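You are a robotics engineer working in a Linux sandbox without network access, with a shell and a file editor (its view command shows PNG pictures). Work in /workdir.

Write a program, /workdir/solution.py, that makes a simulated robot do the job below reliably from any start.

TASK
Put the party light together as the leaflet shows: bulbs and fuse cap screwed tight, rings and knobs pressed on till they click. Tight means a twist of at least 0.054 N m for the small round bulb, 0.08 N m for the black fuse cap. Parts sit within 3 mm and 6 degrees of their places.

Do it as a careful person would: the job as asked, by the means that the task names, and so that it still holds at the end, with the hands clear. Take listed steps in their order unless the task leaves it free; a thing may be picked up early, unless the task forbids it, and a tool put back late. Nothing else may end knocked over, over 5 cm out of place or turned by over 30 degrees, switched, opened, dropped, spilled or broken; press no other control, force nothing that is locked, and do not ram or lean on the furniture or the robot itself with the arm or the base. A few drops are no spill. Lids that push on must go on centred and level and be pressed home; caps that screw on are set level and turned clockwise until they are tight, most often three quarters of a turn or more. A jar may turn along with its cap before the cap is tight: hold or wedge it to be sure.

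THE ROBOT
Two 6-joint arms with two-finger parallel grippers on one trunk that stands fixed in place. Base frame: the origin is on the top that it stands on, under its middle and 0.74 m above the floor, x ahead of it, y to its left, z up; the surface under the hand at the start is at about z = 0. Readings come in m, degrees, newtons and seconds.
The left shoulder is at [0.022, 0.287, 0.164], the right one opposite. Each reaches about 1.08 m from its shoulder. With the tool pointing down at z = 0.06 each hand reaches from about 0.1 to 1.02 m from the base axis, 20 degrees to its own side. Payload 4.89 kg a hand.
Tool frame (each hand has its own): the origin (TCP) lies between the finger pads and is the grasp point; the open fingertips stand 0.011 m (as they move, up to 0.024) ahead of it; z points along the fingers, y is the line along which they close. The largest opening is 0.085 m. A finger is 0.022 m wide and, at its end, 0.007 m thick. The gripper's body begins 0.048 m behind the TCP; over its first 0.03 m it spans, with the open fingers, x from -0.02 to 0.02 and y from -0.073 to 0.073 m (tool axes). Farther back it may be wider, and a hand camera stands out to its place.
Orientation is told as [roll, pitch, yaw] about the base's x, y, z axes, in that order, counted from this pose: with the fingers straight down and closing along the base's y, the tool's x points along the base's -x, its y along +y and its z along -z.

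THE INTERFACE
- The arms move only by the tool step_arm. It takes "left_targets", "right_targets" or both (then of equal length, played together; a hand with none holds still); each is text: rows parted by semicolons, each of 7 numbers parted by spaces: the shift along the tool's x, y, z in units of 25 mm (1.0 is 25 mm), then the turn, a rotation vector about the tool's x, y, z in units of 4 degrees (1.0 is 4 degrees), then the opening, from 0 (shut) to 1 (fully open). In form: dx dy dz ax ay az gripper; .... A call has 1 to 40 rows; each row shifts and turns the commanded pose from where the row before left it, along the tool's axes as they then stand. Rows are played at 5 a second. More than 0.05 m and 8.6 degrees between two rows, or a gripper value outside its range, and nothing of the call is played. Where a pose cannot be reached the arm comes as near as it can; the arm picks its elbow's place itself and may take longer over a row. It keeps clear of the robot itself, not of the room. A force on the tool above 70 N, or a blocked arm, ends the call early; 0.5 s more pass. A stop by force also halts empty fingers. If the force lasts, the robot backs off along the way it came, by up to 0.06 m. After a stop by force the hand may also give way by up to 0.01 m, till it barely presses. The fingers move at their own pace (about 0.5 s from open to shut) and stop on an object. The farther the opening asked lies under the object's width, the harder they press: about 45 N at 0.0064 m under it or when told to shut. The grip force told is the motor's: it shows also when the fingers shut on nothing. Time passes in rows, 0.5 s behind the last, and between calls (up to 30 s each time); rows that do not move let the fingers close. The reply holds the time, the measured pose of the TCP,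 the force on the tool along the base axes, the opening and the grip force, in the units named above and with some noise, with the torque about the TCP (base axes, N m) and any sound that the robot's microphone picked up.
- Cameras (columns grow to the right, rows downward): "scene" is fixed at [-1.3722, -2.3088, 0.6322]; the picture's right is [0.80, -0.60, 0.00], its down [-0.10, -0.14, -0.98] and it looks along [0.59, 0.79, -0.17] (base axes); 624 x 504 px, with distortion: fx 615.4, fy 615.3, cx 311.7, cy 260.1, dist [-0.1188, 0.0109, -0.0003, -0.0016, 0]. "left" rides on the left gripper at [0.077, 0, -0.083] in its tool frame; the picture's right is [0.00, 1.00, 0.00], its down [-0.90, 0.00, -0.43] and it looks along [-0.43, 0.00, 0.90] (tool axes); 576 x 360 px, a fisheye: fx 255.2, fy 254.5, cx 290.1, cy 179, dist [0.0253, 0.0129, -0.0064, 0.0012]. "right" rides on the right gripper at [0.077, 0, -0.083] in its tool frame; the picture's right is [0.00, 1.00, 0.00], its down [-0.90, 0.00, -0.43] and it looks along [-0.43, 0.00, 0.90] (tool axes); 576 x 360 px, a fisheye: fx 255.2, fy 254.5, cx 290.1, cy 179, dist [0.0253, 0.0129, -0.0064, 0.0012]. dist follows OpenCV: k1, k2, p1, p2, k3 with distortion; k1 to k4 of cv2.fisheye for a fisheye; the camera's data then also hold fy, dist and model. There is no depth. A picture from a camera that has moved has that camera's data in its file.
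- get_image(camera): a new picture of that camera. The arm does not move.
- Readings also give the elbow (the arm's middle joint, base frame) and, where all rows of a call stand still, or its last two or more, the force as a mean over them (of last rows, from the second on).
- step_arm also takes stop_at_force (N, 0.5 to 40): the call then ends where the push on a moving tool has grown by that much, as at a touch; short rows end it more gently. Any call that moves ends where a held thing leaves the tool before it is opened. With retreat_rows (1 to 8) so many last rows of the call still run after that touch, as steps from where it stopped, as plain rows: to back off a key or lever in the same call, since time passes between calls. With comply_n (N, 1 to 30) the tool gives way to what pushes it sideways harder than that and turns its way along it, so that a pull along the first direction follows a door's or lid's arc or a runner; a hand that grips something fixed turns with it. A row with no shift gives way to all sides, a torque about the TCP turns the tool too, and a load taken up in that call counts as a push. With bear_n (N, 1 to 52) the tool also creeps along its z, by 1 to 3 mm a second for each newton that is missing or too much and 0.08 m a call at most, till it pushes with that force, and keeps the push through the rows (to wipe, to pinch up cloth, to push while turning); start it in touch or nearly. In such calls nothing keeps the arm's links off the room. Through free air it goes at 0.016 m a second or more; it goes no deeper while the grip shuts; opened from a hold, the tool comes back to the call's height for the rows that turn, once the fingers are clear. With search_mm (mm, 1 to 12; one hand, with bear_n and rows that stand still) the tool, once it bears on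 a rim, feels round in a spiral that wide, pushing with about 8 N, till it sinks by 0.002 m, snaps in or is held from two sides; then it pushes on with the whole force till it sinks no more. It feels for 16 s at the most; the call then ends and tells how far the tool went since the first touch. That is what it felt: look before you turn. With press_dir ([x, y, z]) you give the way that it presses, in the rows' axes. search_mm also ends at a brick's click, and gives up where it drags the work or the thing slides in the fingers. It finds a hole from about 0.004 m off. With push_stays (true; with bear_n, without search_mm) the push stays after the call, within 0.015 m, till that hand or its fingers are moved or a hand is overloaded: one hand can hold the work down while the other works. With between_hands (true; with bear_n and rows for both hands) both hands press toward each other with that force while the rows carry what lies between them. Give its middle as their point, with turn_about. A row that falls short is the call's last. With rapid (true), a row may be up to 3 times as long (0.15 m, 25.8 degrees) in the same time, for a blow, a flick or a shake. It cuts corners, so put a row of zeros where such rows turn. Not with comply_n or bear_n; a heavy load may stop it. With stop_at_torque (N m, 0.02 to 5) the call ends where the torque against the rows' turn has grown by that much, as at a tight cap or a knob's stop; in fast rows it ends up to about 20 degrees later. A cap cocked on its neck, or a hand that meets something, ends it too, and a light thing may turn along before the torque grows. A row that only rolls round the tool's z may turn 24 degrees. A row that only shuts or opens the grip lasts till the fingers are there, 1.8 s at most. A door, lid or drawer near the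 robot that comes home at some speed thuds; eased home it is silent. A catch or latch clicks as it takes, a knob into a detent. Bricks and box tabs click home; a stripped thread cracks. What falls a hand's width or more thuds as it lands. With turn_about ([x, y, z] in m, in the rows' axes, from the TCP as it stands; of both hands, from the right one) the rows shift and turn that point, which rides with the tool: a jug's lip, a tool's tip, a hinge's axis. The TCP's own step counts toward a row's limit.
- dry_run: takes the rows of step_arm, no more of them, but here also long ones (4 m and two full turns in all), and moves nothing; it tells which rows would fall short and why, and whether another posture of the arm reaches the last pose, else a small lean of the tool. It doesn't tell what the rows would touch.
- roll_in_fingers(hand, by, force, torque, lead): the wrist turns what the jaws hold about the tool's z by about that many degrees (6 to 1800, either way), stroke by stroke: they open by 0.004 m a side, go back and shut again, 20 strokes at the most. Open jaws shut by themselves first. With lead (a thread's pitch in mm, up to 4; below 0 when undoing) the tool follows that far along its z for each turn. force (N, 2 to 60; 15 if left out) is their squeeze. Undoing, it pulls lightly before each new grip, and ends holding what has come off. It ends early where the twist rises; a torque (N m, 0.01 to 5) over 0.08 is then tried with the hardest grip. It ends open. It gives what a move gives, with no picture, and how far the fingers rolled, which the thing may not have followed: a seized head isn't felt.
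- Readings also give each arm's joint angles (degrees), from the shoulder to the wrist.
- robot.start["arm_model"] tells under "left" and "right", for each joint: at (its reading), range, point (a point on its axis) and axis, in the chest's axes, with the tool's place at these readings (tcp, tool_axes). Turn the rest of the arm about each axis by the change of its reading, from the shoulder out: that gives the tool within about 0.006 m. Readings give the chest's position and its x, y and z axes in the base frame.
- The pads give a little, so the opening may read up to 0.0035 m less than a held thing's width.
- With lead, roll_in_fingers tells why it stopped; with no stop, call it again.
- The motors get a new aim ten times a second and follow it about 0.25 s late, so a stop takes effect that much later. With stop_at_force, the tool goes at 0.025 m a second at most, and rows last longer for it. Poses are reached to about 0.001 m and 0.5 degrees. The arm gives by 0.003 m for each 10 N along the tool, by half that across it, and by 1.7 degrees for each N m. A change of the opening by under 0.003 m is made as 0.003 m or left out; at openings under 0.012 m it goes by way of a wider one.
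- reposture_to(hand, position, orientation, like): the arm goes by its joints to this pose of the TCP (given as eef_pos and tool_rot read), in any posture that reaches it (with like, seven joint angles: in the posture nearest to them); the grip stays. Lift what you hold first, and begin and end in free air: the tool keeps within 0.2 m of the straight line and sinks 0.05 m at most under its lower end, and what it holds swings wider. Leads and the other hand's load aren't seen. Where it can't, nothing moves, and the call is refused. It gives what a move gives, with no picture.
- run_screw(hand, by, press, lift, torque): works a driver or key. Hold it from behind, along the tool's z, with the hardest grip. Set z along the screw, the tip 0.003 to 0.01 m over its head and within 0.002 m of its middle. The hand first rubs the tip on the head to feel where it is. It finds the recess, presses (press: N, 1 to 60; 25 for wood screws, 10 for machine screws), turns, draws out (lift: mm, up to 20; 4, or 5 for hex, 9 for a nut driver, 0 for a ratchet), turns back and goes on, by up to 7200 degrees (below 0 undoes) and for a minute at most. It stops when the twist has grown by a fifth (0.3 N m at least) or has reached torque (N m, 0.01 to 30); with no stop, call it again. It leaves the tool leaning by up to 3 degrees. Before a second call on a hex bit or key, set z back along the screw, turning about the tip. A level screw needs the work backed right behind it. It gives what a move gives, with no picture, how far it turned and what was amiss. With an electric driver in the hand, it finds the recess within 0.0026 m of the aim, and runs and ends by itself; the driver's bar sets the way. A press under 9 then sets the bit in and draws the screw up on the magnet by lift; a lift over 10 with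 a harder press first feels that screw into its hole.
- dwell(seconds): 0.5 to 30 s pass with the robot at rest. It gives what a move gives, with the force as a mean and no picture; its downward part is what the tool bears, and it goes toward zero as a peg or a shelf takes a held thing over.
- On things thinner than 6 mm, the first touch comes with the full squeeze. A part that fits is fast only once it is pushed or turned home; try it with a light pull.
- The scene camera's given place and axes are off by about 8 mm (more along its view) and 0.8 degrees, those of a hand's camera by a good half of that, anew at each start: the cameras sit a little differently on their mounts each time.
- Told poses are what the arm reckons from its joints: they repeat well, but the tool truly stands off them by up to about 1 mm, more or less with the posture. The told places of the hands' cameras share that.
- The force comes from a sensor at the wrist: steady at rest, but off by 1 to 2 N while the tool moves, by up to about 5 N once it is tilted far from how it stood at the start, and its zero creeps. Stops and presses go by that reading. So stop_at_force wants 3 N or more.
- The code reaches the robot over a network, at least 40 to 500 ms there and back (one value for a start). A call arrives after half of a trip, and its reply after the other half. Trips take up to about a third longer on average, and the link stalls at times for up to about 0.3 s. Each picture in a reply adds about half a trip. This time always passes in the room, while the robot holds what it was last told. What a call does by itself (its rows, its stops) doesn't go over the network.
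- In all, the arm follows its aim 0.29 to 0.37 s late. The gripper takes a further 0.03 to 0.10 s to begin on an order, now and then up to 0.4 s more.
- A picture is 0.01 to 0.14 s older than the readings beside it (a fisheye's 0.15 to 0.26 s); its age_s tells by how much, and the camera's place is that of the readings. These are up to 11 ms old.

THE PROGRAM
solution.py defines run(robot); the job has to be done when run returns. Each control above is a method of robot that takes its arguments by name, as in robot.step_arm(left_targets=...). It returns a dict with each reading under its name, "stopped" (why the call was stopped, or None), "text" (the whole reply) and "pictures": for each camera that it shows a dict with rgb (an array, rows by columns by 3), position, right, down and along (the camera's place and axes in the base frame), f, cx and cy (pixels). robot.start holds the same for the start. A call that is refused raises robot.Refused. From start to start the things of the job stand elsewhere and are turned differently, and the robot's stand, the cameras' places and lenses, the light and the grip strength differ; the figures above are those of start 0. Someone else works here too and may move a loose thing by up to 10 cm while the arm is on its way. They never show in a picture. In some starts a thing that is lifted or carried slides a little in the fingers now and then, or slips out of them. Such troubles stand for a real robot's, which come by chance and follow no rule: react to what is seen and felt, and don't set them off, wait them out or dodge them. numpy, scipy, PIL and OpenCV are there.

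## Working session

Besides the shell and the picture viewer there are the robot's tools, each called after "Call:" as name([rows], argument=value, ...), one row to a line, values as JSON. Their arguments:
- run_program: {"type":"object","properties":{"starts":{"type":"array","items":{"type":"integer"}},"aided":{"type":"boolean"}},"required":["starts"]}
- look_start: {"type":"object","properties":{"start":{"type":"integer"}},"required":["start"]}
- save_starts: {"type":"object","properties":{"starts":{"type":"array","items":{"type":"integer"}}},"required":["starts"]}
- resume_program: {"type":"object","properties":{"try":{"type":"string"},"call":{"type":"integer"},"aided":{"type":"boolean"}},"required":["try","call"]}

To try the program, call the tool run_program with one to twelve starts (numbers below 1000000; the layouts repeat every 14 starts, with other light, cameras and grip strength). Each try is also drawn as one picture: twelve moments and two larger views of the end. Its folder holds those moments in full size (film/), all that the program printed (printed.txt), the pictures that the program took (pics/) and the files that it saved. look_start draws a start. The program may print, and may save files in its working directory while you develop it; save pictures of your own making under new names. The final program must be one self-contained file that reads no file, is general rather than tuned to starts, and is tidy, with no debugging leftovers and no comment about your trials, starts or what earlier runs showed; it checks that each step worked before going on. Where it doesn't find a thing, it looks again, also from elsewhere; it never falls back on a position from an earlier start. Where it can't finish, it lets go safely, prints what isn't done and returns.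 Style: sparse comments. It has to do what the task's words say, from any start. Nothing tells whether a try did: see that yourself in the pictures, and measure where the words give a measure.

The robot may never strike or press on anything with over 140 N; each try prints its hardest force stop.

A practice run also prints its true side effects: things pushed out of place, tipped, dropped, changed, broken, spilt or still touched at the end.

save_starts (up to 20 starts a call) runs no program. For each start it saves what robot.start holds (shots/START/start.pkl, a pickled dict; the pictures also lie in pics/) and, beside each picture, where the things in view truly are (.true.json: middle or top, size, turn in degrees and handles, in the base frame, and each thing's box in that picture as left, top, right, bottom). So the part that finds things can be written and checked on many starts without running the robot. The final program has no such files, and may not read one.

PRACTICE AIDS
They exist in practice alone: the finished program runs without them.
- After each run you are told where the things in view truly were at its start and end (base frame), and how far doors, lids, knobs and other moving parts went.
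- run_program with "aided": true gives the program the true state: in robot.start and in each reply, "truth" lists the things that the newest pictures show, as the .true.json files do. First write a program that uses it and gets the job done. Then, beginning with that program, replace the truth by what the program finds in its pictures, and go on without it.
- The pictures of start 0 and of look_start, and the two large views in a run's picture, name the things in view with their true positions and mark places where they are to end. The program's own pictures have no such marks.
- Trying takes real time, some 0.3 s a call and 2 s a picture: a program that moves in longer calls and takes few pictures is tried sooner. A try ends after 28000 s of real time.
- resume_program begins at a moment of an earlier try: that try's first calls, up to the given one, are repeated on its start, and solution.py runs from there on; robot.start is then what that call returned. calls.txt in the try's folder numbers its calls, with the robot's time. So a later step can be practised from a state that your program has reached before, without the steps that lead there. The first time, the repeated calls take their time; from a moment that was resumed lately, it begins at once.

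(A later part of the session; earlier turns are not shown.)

```bash
cd /workdir; cat src/find.py src/space.py
```

```text
LIKELY, SURE = 0.25, 0.42


def blend(views, grid):
    """White-balanced colours on the grid, and the direction of their edges as a doubled angle."""
    colour, swirl, total = 0, 0, 1e-12
    for view in views:
        rgb, sharp = view.plan_view(grid)
        weight = cv2.erode(sharp, np.ones((3, 3))) ** 5
        shade = np.log(rgb.mean(-1) + 10)
        slope = (cv2.Sobel(shade, -1, 0, 1) + 1j * cv2.Sobel(shade, -1, 1, 0)) / 8
        swirl = swirl + weight * slope**2 / (np.abs(slope) ** 2 + 0.015**2)
        colour = colour + weight[..., None] * rgb / view.white
        total = total + weight
    return (colour / total[..., None]).astype(np.float32), (swirl / total).astype(np.complex64)


def roundness(swirl, radius):
    n = int(radius) + 3
    rows, columns = np.mgrid[-n: n + 1, -n: n + 1]
    ring = np.exp(-0.5 * ((np.hypot(rows, columns) - radius) / 0.6) ** 2)
    kernel = (ring / ring.sum() * np.exp(2j * np.arctan2(columns, rows))).astype(np.complex64)
    return cv2.filter2D(swirl.real, -1, kernel.real) + cv2.filter2D(swirl.imag, -1, kernel.imag)


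def best_views(views, p, count):
    def merit(view):
        sight = view.p - p
        return view.sees(p + 0.025 * AROUND[::6]).mean() * sight[2] ** 2 / np.linalg.norm(sight) ** 3

    return [view for view in sorted(views, key=merit, reverse=True)[:count] if view.sees(p[None])[0]]


def warmth(colours):
    return 1 - colours[..., 2] / (colours[..., 0] + 1e-6)


def ramp(value, poor, good):
    return float(np.clip((np.nan_to_num(value, nan=poor) - poor) / (good - poor), 0, 1))


def seen_only(colours):
    return colours[~np.isnan(colours[..., 0])]


def likeness(part, view):
    """How well the colours in and around a part's outline suit its kind, from 0 to 1."""
    if part.kind == "fuse":
        return 1.0
    rim = view.project(part.outline(view.p)[0])
    middle = (rim.min(0) + rim.max(0)) / 2
    directions = AROUND[::2, :2]
    spokes = directions * ((rim - middle) @ directions.T).max(0)[:, None]
    inside = seen_only(view.colours(middle + np.array([0.25, 0.5, 0.7])[:, None, None] * spokes))
    gap = 0.008 * view.focal[0] / np.linalg.norm(part.p - view.p) + 1
    halo = seen_only(view.colours(middle + spokes + gap * directions))
    if len(inside) < 24 or len(halo) < 8:
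        return 0.0
    if part.kind == "dome":
        shares = [hue_mask(200 * c[None], part.colour).mean() for c in (inside, halo)]
        return ramp(shares[0], 0.5, 0.85) * ramp(shares[1], 0.5, 0.15)
    grey = halo[np.ptp(halo, axis=1) < 0.16 * halo.max(1)]
    if len(grey) < 0.6 * len(halo):
        return 0.0
    table = np.median(grey, 0)
    shade, warm = inside.mean(1) / table.mean(), np.median(warmth(inside)) - warmth(table)
    if part.kind == "cap":
        return ramp(np.percentile(shade, 85), 0.85, 0.65) * ramp(abs(warm), 0.25, 0.15)
    if part.kind == "knob":
        return ramp(np.median(shade), 0.7, 0.9) * ramp(warm, 0.025, 0.05) * ramp(warm, 0.3, 0.2)
    if part.kind == "bulb":
        thread = view.colours(view.project(part.p - np.outer(np.linspace(0.016, 0.027, 8), part.axis)[:, None] + 0.002 * AROUND[::8]))
        globe = view.colours(view.project(part.p + 0.005 * AROUND[::6])).mean(0)
        red, _, blue = np.percentile(1 - thread / globe * globe[1] / thread[..., 1:2], 60, axis=(0, 1))
        return ramp(globe.mean() / table.mean(), 0.75, 0.95) * ramp(blue, 0.06, 0.15) * ramp(blue + red, 0.0, 0.05)
    chrome = ramp(abs(warm), 0.15, 0.08) * ramp(np.percentile(shade, 85), 0.4, 0.6)
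    if part.is_upset:
        return chrome
    zones = view.colours(view.project(part.p + 0.013 * UP + np.arange(0.012, 0.0335, 0.0015)[:, None, None] * AROUND))
    steps = np.nan_to_num(np.abs(np.diff(zones.mean(-1), axis=0)))
    inner, outer = (np.percentile(zone.max(0), 40) + 1e-4 for zone in (steps[:6], steps[8:]))
    return chrome * (ramp(outer / inner, 0.8, 1.3) if part.kind == "ring" else ramp(inner / outer, 0.8, 1.5))


def on_brass(bulb, views):
    """The bulb, turned about its globe till its thread lies on the brass in the pictures."""
    angles, swings = np.arange(-30, 31), []
    threads = np.array([turn(UP, angle) @ -bulb.axis for angle in angles])
    for view in views:
        colours = view.colours(view.project(bulb.p + np.linspace(0.017, 0.026, 10)[:, None, None] * threads))
        brass = np.nan_to_num((colours[..., 0] - colours[..., 2]) / (colours[..., 0] + 0.15)).mean(0)
        if np.ptp(brass) > 0.08:
            weights = np.clip((brass - np.percentile(brass, 12)) / np.ptp(brass) - 0.3, 1e-9, 0.25)
            swings.append(np.average(angles, weights=weights))
    return bulb.turned(np.mean(swings or 0.0))


def as_held(part, axes, view):
    """A part between the fingers as the picture shows it: a flat one can swing about the line of closing."""
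    if part.kind not in ("ring", "reflector"):
        return part

    def best(angles, reach):
        tries = (part.turned(angle, axis=axes[:, 1]).swept([view], reach, plane=axes.T[::2]) for angle in angles)
        return max(tries, key=lambda found: found[1])

    swung, evidence = best(range(-60, 61, 5), 0.006)
    return swung if best((-5, 0, 5), 0.002)[1] < 0.6 * evidence else part


def appraise(part, views, reach=0.008, count=2):
    """The part fitted to the views that show it best, with a score for edges and colours together."""
    views = best_views(views, part.middle, count)
    swings = range(-15, 16, 5) if part.lies else [0]
    part = max((part.turned(swing).swept(views, reach) for swing in swings), key=lambda found: found[1])[0]
    if not any(likeness(part, view) > 0 for view in views):
        return replace(part, score=0.0)
    part = part.fitted(views)
    if part.kind == "bulb":
        part = on_brass(part, views)
    edges = part.score if part.kind in ("ring", "reflector") else min(1.6 * part.score, 0.3 + 0.7 * part.score)
    return replace(part, score=edges * np.mean([likeness(part, view) for view in views]))


def recognise(kind, colour, xy, views):
    """The part near xy, in whichever of its ways of resting suits the pictures best."""
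    poses = [resting(kind, xy, tilt, toward, colour) for tilt in SHAPES[kind].tilts
             for toward in (range(0, 360, 10) if tilt % 180 else [0])]
    rough = sorted((part.swept(views, 0.036, 0.0015) for part in poses), key=lambda found: -found[1])
    likely = [part for rank, (part, _) in enumerate(rough) if rank < 8 or not part.lies]
    fits = [appraise(part, views, 0.002, len(views)) for part in likely]
    for part in fits:  #D
        note(f"      {part.name} tilt {np.degrees(np.arccos(np.clip(part.axis[2], -1, 1))):.0f} to {azimuth(part.axis):.0f} {np.round(part.middle, 4)} {part.score:.2f} {part.swept(views, 0.0)[1]:.1f}")  #D
    return max(fits, key=lambda part: (part.score > LIKELY, part.swept(views, 0.0)[1]))


def guesses(views, low, high, cell=0.0015):
    """Parts that might lie on the table, from round edges and from spots of colour."""
    grid = level_grid(low, high, cell, 0.013)
    colour, swirl = blend(views, grid)

    def blur(image, radius):
        return cv2.GaussianBlur(image.astype(np.float32), (0, 0), radius / cell)

    def peaks(score, least):
        return summits(grid, score, least, 8)

    def other_end(xy, score):
        places = xy + 0.021 * AROUND[:, :2]
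        return places[np.argmax(ndimage.map_coordinates(score, ((places - grid[0, 0, :2]) / cell).T, order=1))]

    shade, warm = colour.mean(-1) + 0.01, warmth(colour)
    rounds = {kind: blur(roundness(swirl, radius / cell), MM) for kind, radius in
              (("ring", 0.0275), ("reflector", 0.019), ("knob", 0.0123))}
    for kind, score in rounds.items():
        yield from (resting(kind, xy) for xy in peaks(score, 0.17))
    for xy in peaks(1 - blur(shade, 0.005) / blur(shade, 0.02), 0.25):
        yield resting("cap", xy)
    globes, brass = rounds["knob"] + blur(shade, 0.005) / blur(shade, 0.015), blur(warm, 0.003) - blur(warm, 0.012)
    for xy in peaks(brass, 0.07):
        yield lying_bulb(other_end(xy, globes), azimuth(xy - other_end(xy, globes)))
    for xy in peaks(rounds["knob"], 0.17):
        yield lying_bulb(xy, azimuth(other_end(xy, brass) - xy))
    colour = 200 * blend(views, grid + 0.017 * UP.astype(np.float32))[0]
    for name in COLOURS:
        yield from (resting("dome", xy, colour=name) for xy in peaks(blur(hue_mask(colour, name), 0.012), 0.6))


def bareness(views, grid):
    """The share of the views, by their sharpness, that see bare table at each point; 1 where none sees it."""
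    laid = [view.plan_view(grid, view.bare) for view in views]
    return (sum(bare * sharp**2 for bare, sharp in laid) + 1e-4) / (sum(sharp**2 for _, sharp in laid) + 1e-4)


def novelty(views, earlier, grid):
    """The share of the views that see something at each point where the same views saw something else earlier."""
    changed, total = 0.0, 1e-4
    for view, old in zip(views, earlier):
        (now, sharp), (then, was_sharp) = view.plan_view(grid), old.plan_view(grid)
        now, then = (rgb / np.float32(white) for rgb, white in ((now, view.white), (then, old.white)))
        beyond = np.maximum(now - cv2.dilate(then, disc(1)), cv2.erode(then, disc(1)) - now).max(-1)
        weight = np.minimum(sharp, was_sharp) ** 2
        changed = changed + weight * (beyond > 0.05) * (view.plan_view(grid, view.bare)[0] == 0)
        total = total + weight
    return changed / total


def summits(grid, score, least, apart):
    """The grid's places where the score peaks, highest first."""
    tops = (score == cv2.dilate(score, disc(apart))) & (score > least)
    return list(grid[tops][np.argsort(-score[tops]), :2])


def surest(parts):
    """The likely ones among parts that compete for the same places."""
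    kept = []
    for part in sorted(parts, key=lambda part: -part.score):
        if part.score > LIKELY and not any(part.overlaps(other) for other in kept):
            kept.append(part)
    return kept


def block_outline(view, block):
    points, tangents = rectangle(0, 0, 0.12, 0.025, 0.006)
    points = np.vstack([points] + [0.0065 * AROUND[::3] + [x, 0, 0] for x in (-0.1, -0.05, 0.0, 0.05)])
    tangents = np.vstack([tangents] + [np.cross(UP, AROUND[::3])] * 4)
    R = turn(UP, np.degrees(block[2]))
    return point(block, BLOCK_TOP) + points @ R.T, tangents @ R.T, np.ones(len(points)), np.ones(len(points), bool)


def find_block(views, low, high, cell=0.002):
    """(x, y, yaw) of the wooden block, with its fuse end ahead; None if it isn't seen."""
    grid = level_grid(low, high, cell, BLOCK_TOP)
    hsv = cv2.cvtColor(blend(views, grid)[0], cv2.COLOR_RGB2HSV)
    wood = (np.abs(hsv[..., 0] - 32) < 12) & (hsv[..., 1] > 0.22) & (hsv[..., 2] > 0.45)
    best = None, 0.35
    for contour in cv2.findContours(wood.astype(np.uint8), cv2.RETR_EXTERNAL, cv2.CHAIN_APPROX_SIMPLE)[0]:
        (column, row), sides, angle = cv2.minAreaRect(contour)
        if 0.21 < cell * max(sides) < 0.28 and 0.04 < cell * min(sides) < 0.08:
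            middle = grid[0, 0, :2] + cell * np.array([row, column])
            for flip in (0, 180):
                yaw = np.radians(flip - angle + (90 if sides[0] > sides[1] else 0))
                near = best_views(views, point(middle, BLOCK_TOP), 3)
                block, score = fit_outline(near, block_outline, [*middle, yaw], (6, 3, 2))
                ahead = heading(np.degrees(block[2]))
                holes = [np.median(np.concatenate([seen_only(v.colours(v.project(end + 0.0045 * AROUND))) for v in near]))
                         for end in point(block, BLOCK_TOP) + np.outer([-0.1, 0.1], ahead)]
                if score > best[1] and holes[0] < holes[1]:
                    best = block, score
    return best[0]


class Solids:
    """Upright boxes with rounded corners, standing on the table: x, y, yaw, half length, half width, rounding, top."""

    def __init__(self, rows):
        self.rows = np.array(rows, float).reshape(-1, 7)

    def distance(self, points):
        x, y, yaw, length, width, rounding, top = self.rows.T
        dx, dy = points[:, :1] - x, points[:, 1:2] - y
        along = np.maximum(np.abs(dx * np.cos(yaw) + dy * np.sin(yaw)) - length, 0)
        across = np.maximum(np.abs(dy * np.cos(yaw) - dx * np.sin(yaw)) - width, 0)
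        out, above = np.hypot(along, across) - rounding, points[:, 2:] - top
        gap = np.hypot(np.maximum(out, 0), np.maximum(above, 0)) + np.minimum(np.maximum(out, above), 0)
        return gap.min(1, initial=1.0)


def post(xy, radius, top):
    return xy[0], xy[1], 0.0, 0.0, 0.0, radius, top


ROOM_LOW, ROOM_HIGH, VOXEL = np.array([-0.1, -0.76, 0.004]), np.array([0.76, 0.84, 0.33]), 0.008
VOXELS = np.stack(np.meshgrid(*map(np.arange, ROOM_LOW, ROOM_HIGH, [VOXEL] * 3), indexing="ij"), -1).astype(np.float32)
FLOOR_PLAN = VOXELS[:, :, 0] * np.float32([1, 1, 0])


def at_voxels(field, points):
    return ndimage.map_coordinates(field, ((points - ROOM_LOW) / VOXEL).T[: field.ndim], order=1, mode="nearest")


def strangers(views, known, radius):
    """Marks where things at least this big cover the table, other than the known ones."""
    apart = known.distance(FLOOR_PLAN.reshape(-1, 3)).reshape(FLOOR_PLAN.shape[:2]) > 0.012
    covered = (bareness(views, FLOOR_PLAN) < 0.4) & apart
    return cv2.morphologyEx(covered.astype(np.uint8), cv2.MORPH_OPEN, disc(round(radius / VOXEL))) > 0


def carve(views, feet):
    """The voxels of the things on these feet: they rise, a little wider, wherever the pictures don't look through."""
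    through = sum(view.sample(view.bare, view.project(VOXELS), cv2.INTER_NEAREST).astype(int) for view in views)
    filled = through < 2
    filled[:, :, 0] = feet
    for k in range(1, filled.shape[2]):
        below = filled[:, :, k - 1]
        filled[:, :, k] &= ndimage.binary_dilation(below) if k == 8 else below
    return filled


def distances(filled):
    return (ndimage.distance_transform_edt(~filled) - 0.5) * VOXEL
```

```bash
cd /workdir; grep -l "press 52 False" runs/*/notes.txt; grep -h -B22 -A6 "press 52 False" runs/02[4-9]*/notes.txt runs/03*/notes.txt | grep -v ' dry \| pic ' | cut -c1-160; cat runs/031_start147/calls.txt | head -5; cat runs/031_start147/printed.txt
```

```text
runs/030_start141/notes.txt
   confirm [-0.2  0.3] 0.0 0.80 0.85
   TRUE table [0.1 0.8 0.5] tilt 0
   grip 0.0589 19.2
   TRUE grip [ 0.2  0.1 -0.5] tilt 0
   case [ 0.1  0.4 -0.   0.4] 0.91
   seat (105,)
   case [ 0.  -0.   0.1 -0.5] 0.90
   TRUE hand [-0.6 -0.4 -0.6] tilt 0
   [230 step] stopped in row 12 (right hand): the force on the tool changed by as much as was asked; the commanded pose now lies on the row's line, as far along
   down 2.4 [-0.8 -0.4 -0.1]
   seen [-0.5 -0.8] 0.49
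   TRUE set [-0.2  0.4  0.2] tilt 0
   case [-0.3  0.  -0.1 -0.1] 0.98
   [238 step] stopped in row 7 (right hand): the force on the tool changed by as much as was asked; the commanded pose now lies on the row's line, as far along 
   touch z 35.0
   press 30 False z 31.9
   press 42 False z 31.7
   press 52 False z 30.3
   TRUE fast [ 0.2 -0.6  0.2] tilt 0
   case [ 0.2  0.1 -0.7 -0.4] 0.96
   [250 step] stopped in row 7 (right hand): the force on the tool changed by as much as was asked; the commanded pose now lies on the row's line, as far along 
   touch z 35.0
1 1.6 s step_arm
2 3.5 s step_arm
3 3.6 s get_image
4 3.8 s get_image
5 7.2 s step_arm
left 0 sim 2098.1 real 2647
```

```bash
cd /workdir; grep -v ' dry \| pic \|^   \[' runs/030_start141/notes.txt | grep '==\|press\|SWUNG\|LOST' | cut -c1-160; tail -40 runs/030_start141/solution.py
```

```text
== reflector red t=152.9 call 56
== reflector green t=209.7 call 76
== reflector blue t=279.1 call 99
== dome red t=335.7 call 120
== dome green t=385.9 call 140
== dome blue t=437.1 call 160
== ring red t=483.8 call 180
   press 30 True z 33.9
== ring green t=570.6 call 212
   press 30 False z 31.9
   press 42 False z 31.7
   press 52 False z 30.3
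   press 30 False z 34.7
   press 42 True z 33.8
== ring blue t=674.7 call 256
   press 30 True z 32.8
== fuse None t=744.0 call 286
== cap None t=804.7 call 306
== knob None t=949.8 call 336
   press 30 True z 43.5
== knob None t=1013.7 call 366
   press 30 False z 44.2
   press 42 True z 43.6
NAMES = dict(reflector='reflector', bulb='bulb', dome='lamp dome', ring='dome ring', fuse='cartridge fuse', cap='fuse cap', knob='knob')
def true_of(job, part):
    tr = job.rig.reading.get('truth') or []
    if isinstance(tr, dict): tr = tr.get('things', [])
    mid = part.p + part.R[:, 2] * (-0.0085 if part.kind == 'bulb' else part.shape.top / 2)
    c = [t for t in tr if NAMES[part.kind] in t['name'] and 'centre' in t]
    if not c: return None, None
    t = min(c, key=lambda t: np.linalg.norm(t['centre'] - mid))
    return np.array(t['centre']) - mid, t
def _confirmed(self, seen):
    if seen is None: return
    d, t = true_of(self, seen)
    if d is not None: note(f"   TRUE table {np.round(d * 1000, 1)} tilt {t['tilt']}")
def _gripped(self, arm, label='grip'):
    if arm.held is None: return
    if label == 'grip' and arm.held.kind != 'bulb' and 'truth' in self.rig.reading: arm.look()
    d, t = true_of(self, arm.held.carried(arm.pose))
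    if d is not None: note(f"   TRUE {label} {np.round(d @ arm.pose[1] * 1000, 1)} tilt {t['tilt']}")
def _released(self, arm, label='set'):
    view = arm.look()
    kind, spot, colour = STEP
    part = Part(kind, on_case(self.world.case, *spot, FITS[kind].rest), np.eye(3), colour)
    if label == 'set':
        seen = part.fitted([view]); note(f"   seen {np.round((seen.p - part.p)[:2] * 1000, 1)} {seen.score:.2f}")
    d, t = true_of(self, part)
    if d is not None: note(f"   TRUE {label} {np.round(d * 1000, 1)} tilt {t['tilt']}")
Job.confirmed, Job.gripped, Job.released = _confirmed, _gripped, _released

_grasps = grasps
_n = [0]
def grasps(part):
    want = (40, 33, 40, 25, -25)[(len(STEP_LOG)) % 5]
    for yaw, pitch, cost in _grasps(part):
        yield yaw, pitch, (cost if part.lies or part.is_upset else 1.5 * abs(pitch - want))
STEP_LOG = []
_fp2 = Job.fit_part
def _fit_part2(self, *a):
    r = _fp2(self, *a); STEP_LOG.append(a); return r
Job.fit_part = _fit_part2
STEPS[:] = [s for s in STEPS if s[0] != 'bulb' and s[2] in (None, 'red', 'blue', 'green')]
```

Call:
run_program(starts=[161,162,163,164,165,166,167,168,169,170,172,173])

```text
start 161: the program ran to its end; ended at 1717 s after 686 calls; force stops 0; side effects: none; picture: runs/032_start161/film.png
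truly, at the start (base frame, m): party light case middle [0.281, 0.017, 0.039], turned 169.0 degrees; lamp reflector middle [0.195, 0.396, 0.007], turned 150.0 degrees; red lamp dome middle [0.365, 0.329, 0.026], turned 118.0 degrees; lamp reflector middle [0.186, 0.47, 0.007], turned -55.0 degrees; yellow lamp dome middle [0.374, 0.224, 0.026], turned 62.0 degrees; lamp reflector middle [0.217, 0.173, 0.007], turned 107.0 degrees; green lamp dome middle [0.427, 0.436, 0.026], turned 92.0 degrees; lamp reflector middle [0.445, 0.373, 0.007], turned -174.0 degrees; blue lamp dome middle [0.291, 0.225, 0.026], turned 20.0 degrees; cartridge fuse middle [0.223, -0.341, 0.021], turned -90.0 degrees; small round bulb middle [0.351, -0.499, 0.01], turned -112.0 degrees; chrome dome ring middle [0.508, -0.26, 0.007], turned -101.0 degrees; small round bulb middle [0.31, -0.173, 0.01], turned -51.0 degrees; chrome dome ring middle [0.249, -0.439, 0.007], turned -24.0 degrees; small round bulb middle [0.39, -0.385, 0.01], turned 2.0 degrees; chrome dome ring middle [0.034, -0.095, 0.007], turned 166.0 degrees
truly, at the end (base frame, m): party light case middle [0.28, 0.016, 0.039], turned 169.0 degrees; red lamp dome middle [0.405, -0.036, 0.09], turned 45.0 degrees; yellow lamp dome middle [0.318, -0.018, 0.09], turned 2.0 degrees; green lamp dome middle [0.232, -0.002, 0.09], turned -58.0 degrees; blue lamp dome middle [0.146, 0.015, 0.09], turned -25.0 degrees; cartridge fuse middle [0.16, 0.088, 0.074], turned -150.0 degrees; chrome dome ring middle [0.405, -0.036, 0.065], turned -146.0 degrees; chrome dome ring middle [0.318, -0.019, 0.065], turned 97.0 degrees; chrome dome ring middle [0.146, 0.016, 0.065], turned -76.0 degrees; chrome dome ring middle [0.232, -0.001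, 0.065], turned -40.0 degrees; cream control knob middle [0.348, 0.05, 0.069], turned 144.0 degrees; cream control knob middle [0.419, 0.036, 0.069], turned 109.0 degrees; black fuse cap middle [0.16, 0.087, 0.084], turned -103.0 degrees; insulating tape middle [0.6, -0.49, 0.01], turned -90.0 degrees; dish soap middle [0.65, -0.38, 0.113], turned -102.0 degrees
left 0 sim 1717.1 real 1926

start 162: the program ran to its end; ended at 1520 s after 616 calls; force stops 0; side effects: none; picture: runs/032_start162/film.png
truly, at the start (base frame, m): party light case middle [0.288, -0.012, 0.039], turned -92.0 degrees; lamp reflector middle [0.399, 0.306, 0.007], turned -175.0 degrees; red lamp dome middle [0.399, 0.474, 0.026], turned 86.0 degrees; lamp reflector middle [0.266, 0.304, 0.007], turned 178.0 degrees; yellow lamp dome middle [0.019, 0.151, 0.026], turned -148.0 degrees; lamp reflector middle [0.306, 0.224, 0.007], turned -150.0 degrees; green lamp dome middle [0.215, 0.411, 0.026], turned 98.0 degrees; lamp reflector middle [0.155, 0.089, 0.007], turned 123.0 degrees; blue lamp dome middle [0.434, 0.014, 0.026], turned -166.0 degrees; cartridge fuse middle [0.183, -0.446, 0.021], turned -81.0 degrees; small round bulb middle [0.384, -0.432, 0.01], turned -175.0 degrees; chrome dome ring middle [0.307, -0.266, 0.007], turned -91.0 degrees; small round bulb middle [0.272, -0.436, 0.01], turned 51.0 degrees; chrome dome ring middle [0.503, -0.286, 0.007], turned -80.0 degrees; small round bulb middle [0.137, -0.029, 0.01], turned -10.0 degrees; chrome dome ring middle [0.41, -0.26, 0.007], turned -82.0 degrees
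truly, at the end (base frame, m): party light case middle [0.288, -0.012, 0.039], turned -92.0 degrees; red lamp dome middle [0.32, 0.119, 0.09], turned 147.0 degrees; lamp reflector middle [0.311, -0.145, 0.071], turned 88.0 degrees; yellow lamp dome middle [0.317, 0.031, 0.09], turned -120.0 degrees; green lamp dome middle [0.314, -0.057, 0.09], turned -52.0 degrees; lamp reflector middle [0.314, -0.057, 0.071], turned 92.0 degrees; blue lamp dome middle [0.311, -0.144, 0.09], turned 177.0 degrees; chrome dome ring middle [0.313, -0.057, 0.065], turned 179.0 degrees; chrome dome ring middle [0.32, 0.119, 0.065], turned 38.0 degrees; small round bulb middle [0.31, -0.145, 0.085], turned 15.0 degrees; chrome dome ring middle [0.317, 0.031, 0.065], turned -36.0 degrees; small round bulb middle [0.313, -0.057, 0.085], turned 78.0 degrees; chrome dome ring middle [0.31, -0.145, 0.065], turned 165.0 degrees; cream control knob middle [0.247, 0.122, 0.069], turned 150.0 degrees; cream control knob middle [0.244, 0.05, 0.069], turned 37.0 degrees; black fuse cap middle [0.237, -0.142, 0.084], turned 145.0 degrees
left 0 sim 1520.0 real 1784

start 163: the program ran to its end; ended at 1793 s after 669 calls; force stops 0; side effects: none; picture: runs/032_start163/film.png
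truly, at the start (base frame, m): party light case middle [0.305, 0.14, 0.039], turned -90.0 degrees; lamp reflector middle [0.294, 0.515, 0.007], turned -39.0 degrees; red lamp dome middle [0.422, 0.6, 0.026], turned 69.0 degrees; lamp reflector middle [0.428, 0.461, 0.007], turned 104.0 degrees; yellow lamp dome middle [0.333, 0.408, 0.026], turned -70.0 degrees; lamp reflector middle [0.112, 0.232, 0.007], turned -29.0 degrees; green lamp dome middle [0.131, 0.578, 0.026], turned -80.0 degrees; blue lamp dome middle [0.442, 0.277, 0.026], turned 95.0 degrees; small round bulb middle [0.096, 0.153, 0.01], turned 177.0 degrees; chrome dome ring middle [0.585, -0.135, 0.007], turned 73.0 degrees; small round bulb middle [0.335, -0.27, 0.01], turned 148.0 degrees; chrome dome ring middle [0.452, -0.129, 0.007], turned -122.0 degrees; small round bulb middle [0.071, 0.093, 0.01], turned -23.0 degrees; chrome dome ring middle [0.328, -0.125, 0.007], turned -154.0 degrees; small round bulb middle [0.403, -0.24, 0.01], turned 70.0 degrees; chrome dome ring middle [0.496, -0.321, 0.007], turned -112.0 degrees
truly, at the end (base frame, m): party light case middle [0.305, 0.14, 0.039], turned -90.0 degrees; red lamp dome middle [0.333, 0.271, 0.09], turned 85.0 degrees; yellow lamp dome middle [0.333, 0.183, 0.09], turned -112.0 degrees; green lamp dome middle [0.332, 0.096, 0.09], turned -2.0 degrees; blue lamp dome middle [0.332, 0.009, 0.09], turned 61.0 degrees; cartridge fuse middle [0.258, 0.008, 0.074], turned -90.0 degrees; chrome dome ring middle [0.332, 0.272, 0.065], turned 116.0 degrees; chrome dome ring middle [0.332, 0.184, 0.065], turned -97.0 degrees; chrome dome ring middle [0.331, 0.008, 0.065], turned -139.0 degrees; chrome dome ring middle [0.332, 0.096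, 0.065], turned -147.0 degrees; cream control knob middle [0.259, 0.272, 0.069], turned 53.0 degrees; cream control knob middle [0.259, 0.2, 0.069], turned -33.0 degrees; black fuse cap middle [0.258, 0.008, 0.084], turned -112.0 degrees; insulating tape middle [0.6, -0.39, 0.01], turned -90.0 degrees
left 0 sim 1793.0 real 2003

start 164: the program ran to its end; ended at 2812 s after 1377 calls; force stops 0; side effects: none; picture: runs/032_start164/film.png
truly, at the start (base frame, m): party light case middle [0.316, 0.11, 0.039], turned -91.0 degrees; lamp reflector middle [0.072, 0.207, 0.007], turned -97.0 degrees; red lamp dome middle [0.23, 0.464, 0.026], turned 47.0 degrees; lamp reflector middle [0.219, 0.363, 0.007], turned -112.0 degrees; yellow lamp dome middle [0.038, 0.293, 0.026], turned 95.0 degrees; lamp reflector middle [0.337, 0.363, 0.007], turned 70.0 degrees; green lamp dome middle [0.411, 0.504, 0.026], turned 60.0 degrees; lamp reflector middle [0.239, 0.537, 0.007], turned 86.0 degrees; blue lamp dome middle [0.461, 0.118, 0.026], turned -40.0 degrees; small round bulb middle [0.289, -0.27, 0.01], turned 80.0 degrees; chrome dome ring middle [0.146, 0.12, 0.007], turned -91.0 degrees; small round bulb middle [0.315, -0.362, 0.01], turned 43.0 degrees; chrome dome ring middle [0.52, -0.177, 0.007], turned 11.0 degrees; small round bulb middle [0.073, -0.273, 0.01], turned -124.0 degrees; chrome dome ring middle [0.308, -0.146, 0.007], turned 100.0 degrees; small round bulb middle [0.115, -0.038, 0.01], turned 110.0 degrees
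truly, at the end (base frame, m): party light case middle [0.316, 0.109, 0.039], turned -92.0 degrees; red lamp dome middle [0.347, 0.24, 0.09], turned -50.0 degrees; yellow lamp dome middle [0.345, 0.152, 0.09], turned 65.0 degrees; green lamp dome middle [0.343, 0.065, 0.09], turned 0.0 degrees; blue lamp dome middle [0.34, -0.023, 0.09], turned -56.0 degrees; chrome dome ring middle [0.347, 0.241, 0.065], turned 12.0 degrees; chrome dome ring middle [0.344, 0.153, 0.065], turned -124.0 degrees; chrome dome ring middle [0.342, 0.065, 0.065], turned 10.0 degrees; chrome dome ring middle [0.339, -0.023, 0.065], turned -49.0 degrees; cream control knob middle [0.274, 0.243, 0.069], turned 169.0 degrees; cream control knob middle [0.149, -0.03, 0.013], turned 180.0 degrees; black fuse cap middle [0.266, -0.021, 0.084], turned 78.0 degrees; wire basket middle [0.6, 0.53, 0.075], turned -86.0 degrees; insulating tape middle [0.6, -0.44, 0.01], turned -90.0 degrees
Stopped: the knob doesn't go in. Not done: knob
left 1 sim 2812.2 real 2986

start 165: the program ran to its end; ended at 1675 s after 618 calls; force stops 0; side effects: none; picture: runs/032_start165/film.png
truly, at the start (base frame, m): party light case middle [0.305, 0.04, 0.039], turned -90.0 degrees; lamp reflector middle [0.46, 0.058, 0.007], turned -103.0 degrees; red lamp dome middle [0.323, 0.492, 0.026], turned 80.0 degrees; yellow lamp dome middle [0.408, 0.344, 0.026], turned 171.0 degrees; lamp reflector middle [0.207, 0.485, 0.007], turned 9.0 degrees; green lamp dome middle [0.458, 0.153, 0.026], turned -120.0 degrees; lamp reflector middle [0.451, 0.258, 0.007], turned 102.0 degrees; cartridge fuse middle [0.218, -0.381, 0.021], turned -88.0 degrees; small round bulb middle [0.501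, -0.336, 0.01], turned 10.0 degrees; chrome dome ring middle [0.146, 0.006, 0.007], turned -127.0 degrees; small round bulb middle [0.391, -0.331, 0.01], turned 52.0 degrees; chrome dome ring middle [0.306, -0.227, 0.007], turned -54.0 degrees; small round bulb middle [0.498, -0.399, 0.01], turned -56.0 degrees; chrome dome ring middle [0.406, -0.235, 0.007], turned 151.0 degrees; small round bulb middle [0.408, -0.516, 0.01], turned 144.0 degrees; chrome dome ring middle [0.503, -0.233, 0.007], turned 60.0 degrees
truly, at the end (base frame, m): party light case middle [0.304, 0.04, 0.039], turned -90.0 degrees; lamp reflector middle [0.332, -0.092, 0.071], turned -118.0 degrees; red lamp dome middle [0.332, 0.171, 0.09], turned 94.0 degrees; yellow lamp dome middle [0.332, 0.083, 0.09], turned 140.0 degrees; green lamp dome middle [0.332, -0.004, 0.09], turned 165.0 degrees; blue lamp dome middle [0.332, -0.092, 0.09], turned -63.0 degrees; cartridge fuse middle [0.259, -0.092, 0.074], turned 109.0 degrees; chrome dome ring middle [0.331, 0.172, 0.065], turned -54.0 degrees; small round bulb middle [0.332, -0.092, 0.085], turned 47.0 degrees; chrome dome ring middle [0.332, -0.004, 0.065], turned -110.0 degrees; chrome dome ring middle [0.331, 0.084, 0.065], turned -164.0 degrees; chrome dome ring middle [0.332, -0.092, 0.065], turned 78.0 degrees; cream control knob middle [0.258, 0.172, 0.069], turned 106.0 degrees; cream control knob middle [0.258, 0.1, 0.069], turned 100.0 degrees; black fuse cap middle [0.259, -0.092, 0.084], turned 142.0 degrees; insulating tape middle [0.6, -0.49, 0.01], turned -90.0 degrees
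left 0 sim 1674.5 real 1862

start 166: the program ran to its end; ended at 1848 s after 703 calls; force stops 0; side effects: none; picture: runs/032_start166/film.png
truly, at the start (base frame, m): party light case middle [0.296, 0.047, 0.039], turned -91.0 degrees; lamp reflector middle [0.339, 0.361, 0.007], turned 163.0 degrees; red lamp dome middle [0.273, 0.451, 0.026], turned -89.0 degrees; lamp reflector middle [0.085, 0.304, 0.007], turned -158.0 degrees; yellow lamp dome middle [0.467, 0.208, 0.026], turned -92.0 degrees; lamp reflector middle [0.193, 0.397, 0.007], turned 155.0 degrees; green lamp dome middle [0.174, 0.52, 0.026], turned 137.0 degrees; lamp reflector middle [0.154, 0.09, 0.007], turned -84.0 degrees; blue lamp dome middle [0.431, 0.468, 0.026], turned 12.0 degrees; small round bulb middle [0.452, -0.008, 0.01], turned 88.0 degrees; chrome dome ring middle [0.361, -0.25, 0.007], turned -17.0 degrees; small round bulb middle [0.53, -0.326, 0.01], turned 5.0 degrees; chrome dome ring middle [0.448, -0.512, 0.007], turned -100.0 degrees; small round bulb middle [0.118, 0.026, 0.01], turned 14.0 degrees; chrome dome ring middle [0.496, -0.234, 0.007], turned 139.0 degrees; small round bulb middle [0.089, -0.282, 0.01], turned 11.0 degrees
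truly, at the end (base frame, m): party light case middle [0.295, 0.047, 0.039], turned -91.0 degrees; red lamp dome middle [0.326, 0.178, 0.09], turned -74.0 degrees; yellow lamp dome middle [0.324, 0.091, 0.09], turned -61.0 degrees; green lamp dome middle [0.322, 0.004, 0.09], turned 77.0 degrees; blue lamp dome middle [0.32, -0.085, 0.09], turned -77.0 degrees; chrome dome ring middle [0.322, 0.003, 0.065], turned -60.0 degrees; chrome dome ring middle [0.325, 0.179, 0.065], turned -10.0 degrees; chrome dome ring middle [0.32, -0.085, 0.065], turned 155.0 degrees; chrome dome ring middle [0.323, 0.091, 0.065], turned -136.0 degrees; cream control knob middle [0.251, 0.108, 0.069], turned 3.0 degrees; cream control knob middle [0.252, 0.18, 0.069], turned -54.0 degrees; black fuse cap middle [0.247, -0.084, 0.084], turned 78.0 degrees; wire basket middle [0.6, 0.48, 0.075], turned -86.0 degrees
left 0 sim 1848.0 real 2017

start 167: the program ran to its end; ended at 1772 s after 646 calls; force stops 0; side effects: none; picture: runs/032_start167/film.png
truly, at the start (base frame, m): party light case middle [0.305, 0.14, 0.039], turned -90.0 degrees; lamp reflector middle [0.294, 0.393, 0.007], turned -156.0 degrees; red lamp dome middle [0.149, 0.256, 0.026], turned 106.0 degrees; lamp reflector middle [0.176, 0.167, 0.007], turned -56.0 degrees; yellow lamp dome middle [0.372, 0.56, 0.026], turned 19.0 degrees; lamp reflector middle [0.131, 0.561, 0.007], turned -155.0 degrees; green lamp dome middle [0.305, 0.643, 0.026], turned -94.0 degrees; lamp reflector middle [0.388, 0.452, 0.007], turned 78.0 degrees; blue lamp dome middle [0.408, 0.372, 0.026], turned 150.0 degrees; cartridge fuse middle [0.278, -0.311, 0.021], turned -80.0 degrees; small round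 bulb middle [0.126, -0.192, 0.01], turned -142.0 degrees; chrome dome ring middle [0.519, -0.279, 0.007], turned -25.0 degrees; small round bulb middle [0.06, -0.099, 0.01], turned -72.0 degrees; chrome dome ring middle [0.377, -0.172, 0.007], turned -84.0 degrees; small round bulb middle [0.145, -0.039, 0.01], turned 135.0 degrees; chrome dome ring middle [0.149, 0.071, 0.007], turned -132.0 degrees
truly, at the end (base frame, m): party light case middle [0.306, 0.14, 0.039], turned -90.0 degrees; red lamp dome middle [0.334, 0.272, 0.09], turned 105.0 degrees; yellow lamp dome middle [0.334, 0.184, 0.09], turned 4.0 degrees; green lamp dome middle [0.333, 0.096, 0.09], turned 117.0 degrees; blue lamp dome middle [0.333, 0.007, 0.09], turned 90.0 degrees; chrome dome ring middle [0.333, 0.184, 0.065], turned 19.0 degrees; chrome dome ring middle [0.333, 0.272, 0.065], turned -39.0 degrees; chrome dome ring middle [0.332, 0.008, 0.065], turned -117.0 degrees; chrome dome ring middle [0.332, 0.096, 0.065], turned 122.0 degrees; cream control knob middle [0.26, 0.2, 0.069], turned 118.0 degrees; cream control knob middle [0.26, 0.272, 0.069], turned 20.0 degrees; black fuse cap middle [0.259, 0.008, 0.084], turned 168.0 degrees; insulating tape middle [0.6, -0.39, 0.01], turned -90.0 degrees
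left 0 sim 1771.3 real 1909

start 168: the program ran to its end; ended at 1872 s after 784 calls; force stops 0; side effects: none; picture: runs/032_start168/film.png
truly, at the start (base frame, m): party light case middle [0.353, -0.007, 0.039], turned -91.0 degrees; lamp reflector middle [0.296, 0.43, 0.007], turned -86.0 degrees; red lamp dome middle [0.013, 0.198, 0.026], turned -86.0 degrees; lamp reflector middle [0.151, 0.114, 0.007], turned 126.0 degrees; yellow lamp dome middle [0.398, 0.278, 0.026], turned -11.0 degrees; lamp reflector middle [0.222, 0.222, 0.007], turned -121.0 degrees; green lamp dome middle [0.193, 0.348, 0.026], turned -37.0 degrees; lamp reflector middle [0.348, 0.359, 0.007], turned 133.0 degrees; blue lamp dome middle [0.311, 0.266, 0.026], turned 170.0 degrees; cartridge fuse middle [0.228, -0.436, 0.021], turned -90.0 degrees; small round bulb middle [0.218, -0.045, 0.01], turned -107.0 degrees; chrome dome ring middle [0.162, 0.036, 0.007], turned -94.0 degrees; small round bulb middle [0.348, -0.246, 0.01], turned -153.0 degrees; chrome dome ring middle [0.043, -0.301, 0.007], turned 172.0 degrees; small round bulb middle [0.146, -0.526, 0.01], turned 56.0 degrees; chrome dome ring middle [0.358, -0.503, 0.007], turned -80.0 degrees
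truly, at the end (base frame, m): party light case middle [0.353, -0.007, 0.039], turned -91.0 degrees; red lamp dome middle [0.384, 0.124, 0.09], turned -115.0 degrees; yellow lamp dome middle [0.381, 0.036, 0.09], turned 21.0 degrees; green lamp dome middle [0.38, -0.051, 0.09], turned 173.0 degrees; blue lamp dome middle [0.377, -0.14, 0.09], turned 145.0 degrees; cartridge fuse middle [0.303, -0.138, 0.074], turned 1.0 degrees; chrome dome ring middle [0.383, 0.125, 0.065], turned -4.0 degrees; chrome dome ring middle [0.377, -0.139, 0.065], turned 126.0 degrees; chrome dome ring middle [0.381, 0.037, 0.065], turned 9.0 degrees; chrome dome ring middle [0.379, -0.051, 0.065], turned -148.0 degrees; cream control knob middle [0.309, 0.054, 0.069], turned -82.0 degrees; cream control knob middle [0.31, 0.126, 0.069], turned -126.0 degrees; black fuse cap middle [0.304, -0.138, 0.084], turned -164.0 degrees; insulating tape middle [0.6, -0.54, 0.01], turned -90.0 degrees; dish soap middle [0.65, -0.43, 0.113], turned -102.0 degrees; bulb block middle [0.227, -0.336, 0.008], turned -90.0 degrees
left 0 sim 1872.3 real 2179

start 169: the program ran to its end; ended at 1912 s after 670 calls; force stops 0; side effects: none; picture: runs/032_start169/film.png
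truly, at the start (base frame, m): party light case middle [0.229, 0.139, 0.039], turned 1.0 degrees; lamp reflector middle [0.4, 0.588, 0.007], turned -132.0 degrees; red lamp dome middle [0.317, 0.35, 0.026], turned 106.0 degrees; lamp reflector middle [0.269, 0.494, 0.007], turned -24.0 degrees; yellow lamp dome middle [0.309, 0.646, 0.026], turned -16.0 degrees; lamp reflector middle [0.191, 0.386, 0.007], turned -3.0 degrees; green lamp dome middle [0.211, 0.565, 0.026], turned 100.0 degrees; lamp reflector middle [0.122, 0.314, 0.007], turned 150.0 degrees; blue lamp dome middle [0.403, 0.355, 0.026], turned -87.0 degrees; cartridge fuse middle [0.163, -0.259, 0.021], turned -94.0 degrees; small round bulb middle [0.406, -0.138, 0.01], turned 171.0 degrees; chrome dome ring middle [0.563, -0.234, 0.007], turned 164.0 degrees; small round bulb middle [0.413, -0.01, 0.01], turned -160.0 degrees; chrome dome ring middle [0.298, -0.33, 0.007], turned 1.0 degrees; small round bulb middle [0.592, -0.153, 0.01], turned 76.0 degrees; chrome dome ring middle [0.303, -0.073, 0.007], turned -164.0 degrees
truly, at the end (base frame, m): party light case middle [0.229, 0.14, 0.039], turned 1.0 degrees; red lamp dome middle [0.096, 0.166, 0.09], turned -104.0 degrees; yellow lamp dome middle [0.185, 0.167, 0.09], turned -137.0 degrees; green lamp dome middle [0.272, 0.168, 0.09], turned 146.0 degrees; blue lamp dome middle [0.361, 0.169, 0.09], turned -118.0 degrees; chrome dome ring middle [0.273, 0.167, 0.065], turned 103.0 degrees; chrome dome ring middle [0.361, 0.168, 0.065], turned 61.0 degrees; chrome dome ring middle [0.097, 0.166, 0.065], turned -14.0 degrees; chrome dome ring middle [0.185, 0.167, 0.065], turned -140.0 degrees; cream control knob middle [0.097, 0.093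, 0.069], turned 140.0 degrees; cream control knob middle [0.169, 0.093, 0.069], turned 74.0 degrees; black fuse cap middle [0.361, 0.095, 0.084], turned -94.0 degrees
left 0 sim 1911.8 real 2053

start 170: the program ran to its end; ended at 1604 s after 656 calls; force stops 0; side effects: none; picture: runs/032_start170/film.png
truly, at the start (base frame, m): party light case middle [0.301, -0.058, 0.039], turned -89.0 degrees; lamp reflector middle [0.423, 0.404, 0.007], turned 143.0 degrees; red lamp dome middle [0.125, 0.229, 0.026], turned -58.0 degrees; lamp reflector middle [0.226, 0.237, 0.007], turned 55.0 degrees; yellow lamp dome middle [0.415, 0.266, 0.026], turned 65.0 degrees; lamp reflector middle [0.422, -0.01, 0.007], turned -8.0 degrees; green lamp dome middle [0.129, -0.014, 0.026], turned 174.0 degrees; lamp reflector middle [0.11, 0.074, 0.007], turned -20.0 degrees; blue lamp dome middle [0.261, 0.377, 0.026], turned -11.0 degrees; cartridge fuse middle [0.215, -0.478, 0.021], turned -87.0 degrees; small round bulb middle [0.419, -0.316, 0.01], turned 69.0 degrees; chrome dome ring middle [0.132, -0.567, 0.007], turned -52.0 degrees; small round bulb middle [0.352, -0.287, 0.01], turned 146.0 degrees; chrome dome ring middle [0.341, -0.381, 0.007], turned 12.0 degrees; small round bulb middle [0.56, -0.327, 0.01], turned -130.0 degrees; chrome dome ring middle [0.473, -0.556, 0.007], turned -178.0 degrees
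truly, at the end (base frame, m): party light case middle [0.301, -0.058, 0.039], turned -89.0 degrees; red lamp dome middle [0.326, 0.074, 0.09], turned -57.0 degrees; yellow lamp dome middle [0.328, -0.014, 0.09], turned 95.0 degrees; green lamp dome middle [0.329, -0.101, 0.09], turned 114.0 degrees; blue lamp dome middle [0.33, -0.189, 0.09], turned -107.0 degrees; cartridge fuse middle [0.257, -0.191, 0.074], turned 174.0 degrees; chrome dome ring middle [0.33, -0.19, 0.065], turned -69.0 degrees; chrome dome ring middle [0.328, -0.102, 0.065], turned -15.0 degrees; chrome dome ring middle [0.325, 0.074, 0.065], turned -85.0 degrees; chrome dome ring middle [0.327, -0.014, 0.065], turned -139.0 degrees; cream control knob middle [0.254, 0.001, 0.069], turned -121.0 degrees; cream control knob middle [0.252, 0.073, 0.069], turned -134.0 degrees; insulating tape middle [0.6, -0.59, 0.01], turned -90.0 degrees; dish soap middle [0.65, -0.48, 0.113], turned -102.0 degrees; bulb block middle [0.21, -0.378, 0.008], turned -87.0 degrees; wire basket middle [0.6, 0.38, 0.075], turned -86.0 degrees
left 0 sim 1603.8 real 1802

start 172: the program ran to its end; ended at 1773 s after 668 calls; force stops 0; side effects: none; picture: runs/032_start172/film.png
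truly, at the start (base frame, m): party light case middle [0.305, 0.14, 0.039], turned -90.0 degrees; lamp reflector middle [0.179, 0.659, 0.007], turned -177.0 degrees; red lamp dome middle [0.422, 0.569, 0.026], turned 158.0 degrees; lamp reflector middle [0.16, 0.253, 0.007], turned -108.0 degrees; yellow lamp dome middle [0.307, 0.681, 0.026], turned 94.0 degrees; lamp reflector middle [0.26, 0.395, 0.007], turned -19.0 degrees; green lamp dome middle [0.226, 0.511, 0.026], turned 91.0 degrees; lamp reflector middle [0.441, 0.318, 0.007], turned 7.0 degrees; blue lamp dome middle [0.328, 0.491, 0.026], turned -57.0 degrees; cartridge fuse middle [0.255, -0.292, 0.021], turned -83.0 degrees; small round bulb middle [0.434, 0.144, 0.01], turned -138.0 degrees; chrome dome ring middle [0.357, -0.181, 0.007], turned 58.0 degrees; small round bulb middle [0.434, -0.066, 0.01], turned 115.0 degrees; chrome dome ring middle [0.121, -0.015, 0.007], turned 160.0 degrees; small round bulb middle [0.226, -0.366, 0.01], turned 120.0 degrees; chrome dome ring middle [0.476, -0.248, 0.007], turned -34.0 degrees
truly, at the end (base frame, m): party light case middle [0.305, 0.14, 0.039], turned -90.0 degrees; red lamp dome middle [0.333, 0.272, 0.09], turned 158.0 degrees; yellow lamp dome middle [0.333, 0.183, 0.09], turned 3.0 degrees; green lamp dome middle [0.333, 0.096, 0.09], turned 30.0 degrees; blue lamp dome middle [0.332, 0.008, 0.09], turned -147.0 degrees; chrome dome ring middle [0.332, 0.184, 0.065], turned 87.0 degrees; chrome dome ring middle [0.332, 0.008, 0.065], turned 144.0 degrees; chrome dome ring middle [0.333, 0.272, 0.065], turned 26.0 degrees; chrome dome ring middle [0.332, 0.096, 0.065], turned 167.0 degrees; cream control knob middle [0.259, 0.2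, 0.069], turned -18.0 degrees; cream control knob middle [0.26, 0.272, 0.069], turned 78.0 degrees; black fuse cap middle [0.259, 0.008, 0.084], turned -86.0 degrees; insulating tape middle [0.6, -0.39, 0.01], turned -90.0 degrees
left 0 sim 1772.4 real 1965

start 173: the program ran to its end; ended at 1644 s after 646 calls; force stops 0; side effects: none; picture: runs/032_start173/film.png
truly, at the start (base frame, m): party light case middle [0.28, 0.13, 0.039], turned -90.0 degrees; lamp reflector middle [0.437, 0.265, 0.007], turned -152.0 degrees; red lamp dome middle [0.198, 0.539, 0.026], turned -125.0 degrees; lamp reflector middle [0.147, 0.317, 0.007], turned -18.0 degrees; yellow lamp dome middle [0.339, 0.424, 0.026], turned -147.0 degrees; lamp reflector middle [0.305, 0.557, 0.007], turned 101.0 degrees; green lamp dome middle [0.415, 0.666, 0.026], turned -145.0 degrees; lamp reflector middle [0.246, 0.66, 0.007], turned 172.0 degrees; blue lamp dome middle [0.426, 0.438, 0.026], turned 172.0 degrees; cartridge fuse middle [0.228, -0.33, 0.021], turned -94.0 degrees; small round bulb middle [0.356, -0.336, 0.01], turned -93.0 degrees; chrome dome ring middle [0.121, -0.098, 0.007], turned 103.0 degrees; chrome dome ring middle [0.346, -0.133, 0.007], turned -102.0 degrees; small round bulb middle [0.432, -0.31, 0.01], turned -114.0 degrees; chrome dome ring middle [0.095, 0.079, 0.007], turned -169.0 degrees; small round bulb middle [0.555, -0.225, 0.01], turned 9.0 degrees
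truly, at the end (base frame, m): party light case middle [0.27, 0.136, 0.039], turned -92.0 degrees; red lamp dome middle [0.302, 0.266, 0.09], turned 115.0 degrees; yellow lamp dome middle [0.299, 0.179, 0.09], turned 122.0 degrees; green lamp dome middle [0.296, 0.092, 0.09], turned 123.0 degrees; blue lamp dome middle [0.294, 0.003, 0.09], turned 97.0 degrees; chrome dome ring middle [0.298, 0.179, 0.065], turned 87.0 degrees; chrome dome ring middle [0.296, 0.091, 0.065], turned -162.0 degrees; chrome dome ring middle [0.301, 0.267, 0.065], turned -50.0 degrees; chrome dome ring middle [0.293, 0.003, 0.065], turned 167.0 degrees; cream control knob middle [0.226, 0.197, 0.069], turned -121.0 degrees; cream control knob middle [0.228, 0.269, 0.069], turned -173.0 degrees; black fuse cap middle [0.22, 0.005, 0.084], turned 16.0 degrees
left 0 sim 1644.2 real 1904
```

```bash
cd /workdir; python3 tmp/summ.py 032_start164 . 3500
```

```text
# 032_start164
== reflector blue t=290.8 call 117 take reflector [0.073 0.208 0.] left (-75, 12) seat (-60,) down 10.7 felt -2.2 seen [-0.7 -0.6] 0.69
== bulb red t=331.2 call 136 take bulb [0.067 -0.269 0.012] right (0, 40) seat (75,) down 3.5 felt 2.8 felt 1.4 seen [-0.8 -1.6] 0.53 rolled 1070.0 None z 48.0 rolled 39.0 T z 47.4
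== dome green t=1034.6 call 296 take green dome [0.411 0.503 0.] left (30, 0) glance [] take green dome [0.436 0.573 0.] left (30, -15) glance [] take green dome [0.447 0.584 0.] left (15, -15) seat (-45,) down 0.0 seen [-1.4 2.1] 0.66
== ring red t=1143.1 call 343 take ring [0.145 0.12 0.] left (-60, 0) seat (45,) down 26.7 felt 25.6 felt 12.7 SWUNG 15 [0. 0. -1.] lay down at [0.388 0.406 0.023] axis [0. 0. 1.] tool [0.13 0.23 -0.96] recognised ring [0.39 0.409 0.006] [0. 0. 1.] 0.80 take ring [0.39 0.409 0.] left (-105, 0) seat (45,) down 26.7 felt 26.3 felt 24.9 SWUNG 20 [0. 0. 0.] lay down at [0.39 0.41 0.045] axis [-0. 0.34 0.94] tool [0. 0. -1.] recognised ring [0.392 0.408 0.006] [0. 0. 1.] 0.76 take ring [0.392 0.408 0.] left (-105, 0) seat (45,) down 32.7 felt -0.2 seen [-1.4 0.2] 0.45 touch z 35.1 press 30 True z 33.8
== ring yellow t=1389.9 call 433 recognised ring [0.52 -0.177 0.006] [0. 0. 1.] 0.66 take ring [0.52 -0.177 0.] right (-180, 0) seat (45,) down 29.3 felt -3.8 seen [-0.5 -0.1] 0.44 touch z 35.3 press 30 True z 33.8
== cap None t=1701.5 call 557 take cap [0.308 -0.422 0.] right (-30, 12) seat (30,) down 1.0 seen [-0.6 -0.3] 0.24 seen [-0.1 -0.] 0.32 rolled 1050.0 None z 45.2 rolled 9.0 T z 45.4
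== knob None t=1897.0 call 616 no way to knob [0.17373565 -0.44283721 0.] no way to knob [0.17373565 -0.44283721 0.] SSSSSS no way to knob [0.17347267 -0.44166064 0.] no way to knob [0.17347267 -0.44166064 0.] SSSSSSS take knob [0.174 -0.442 0.] right (0, 40) no way to knob [0.17333116 -0.44179382 0.] SS take knob [0.173 -0.442 0.] right (0, 40) no way to knob [0.1732985 -0.44194272 0.] no way to knob [0.1732985 -0.44194272 0.] SURVEY doubts 16 news [[0.05999999865889549, 0.33000001311302185], [0.41999998688697815, 0.10999999940395355], [0.009999999776482582, 0.28999999165534973], [0.25999999046325684, -0.27000001072883606], [0.07999999821186066, -0.28999999165534973], [0.2199999988079071, 0.4699999988079071], [0.27000001072883606, -0.15000000596046448], [0.49000000953674316, 0.3499999940395355], [0.20000000298023224, 0.3700000047683716], [0.44999998807907104, 0.5199999809265137], [0.47999998927116394, 0.6899999976158142]] recognised knob [0.174 -0.442 0.009] [0. 0. -1.] 0.80 take knob [0.174 -0.442 0.018] right (-15, 60) lay down at [0.341 -0.334 0.03] axis [0.5 -0.87 -0.] tool [0.25 -0.44 -0.86] recognised knob [0.353 -0.35 0.012] [0.52 -0.86 0.] 0.68 take knob [0.348 -0.343 0.012] right (0, 58) seat (-30,) down 11.0 felt 10.4 felt 9.8 down 9.5 felt 9.1 felt 9.0 lay down at [0.14 0.176 0.031] axis [0. -0. 1.] tool [0.46 -0.27 -0.85] recognised knob [0.149 0.17 0.009] [0. 0. -1.] 0.85 take knob [0.149 0.17 0.018] left (-165, 60) lay down at [0.15 -0.012 0.03] axis [0. -1. -0.] tool [0. -0.5 -0.87]
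```

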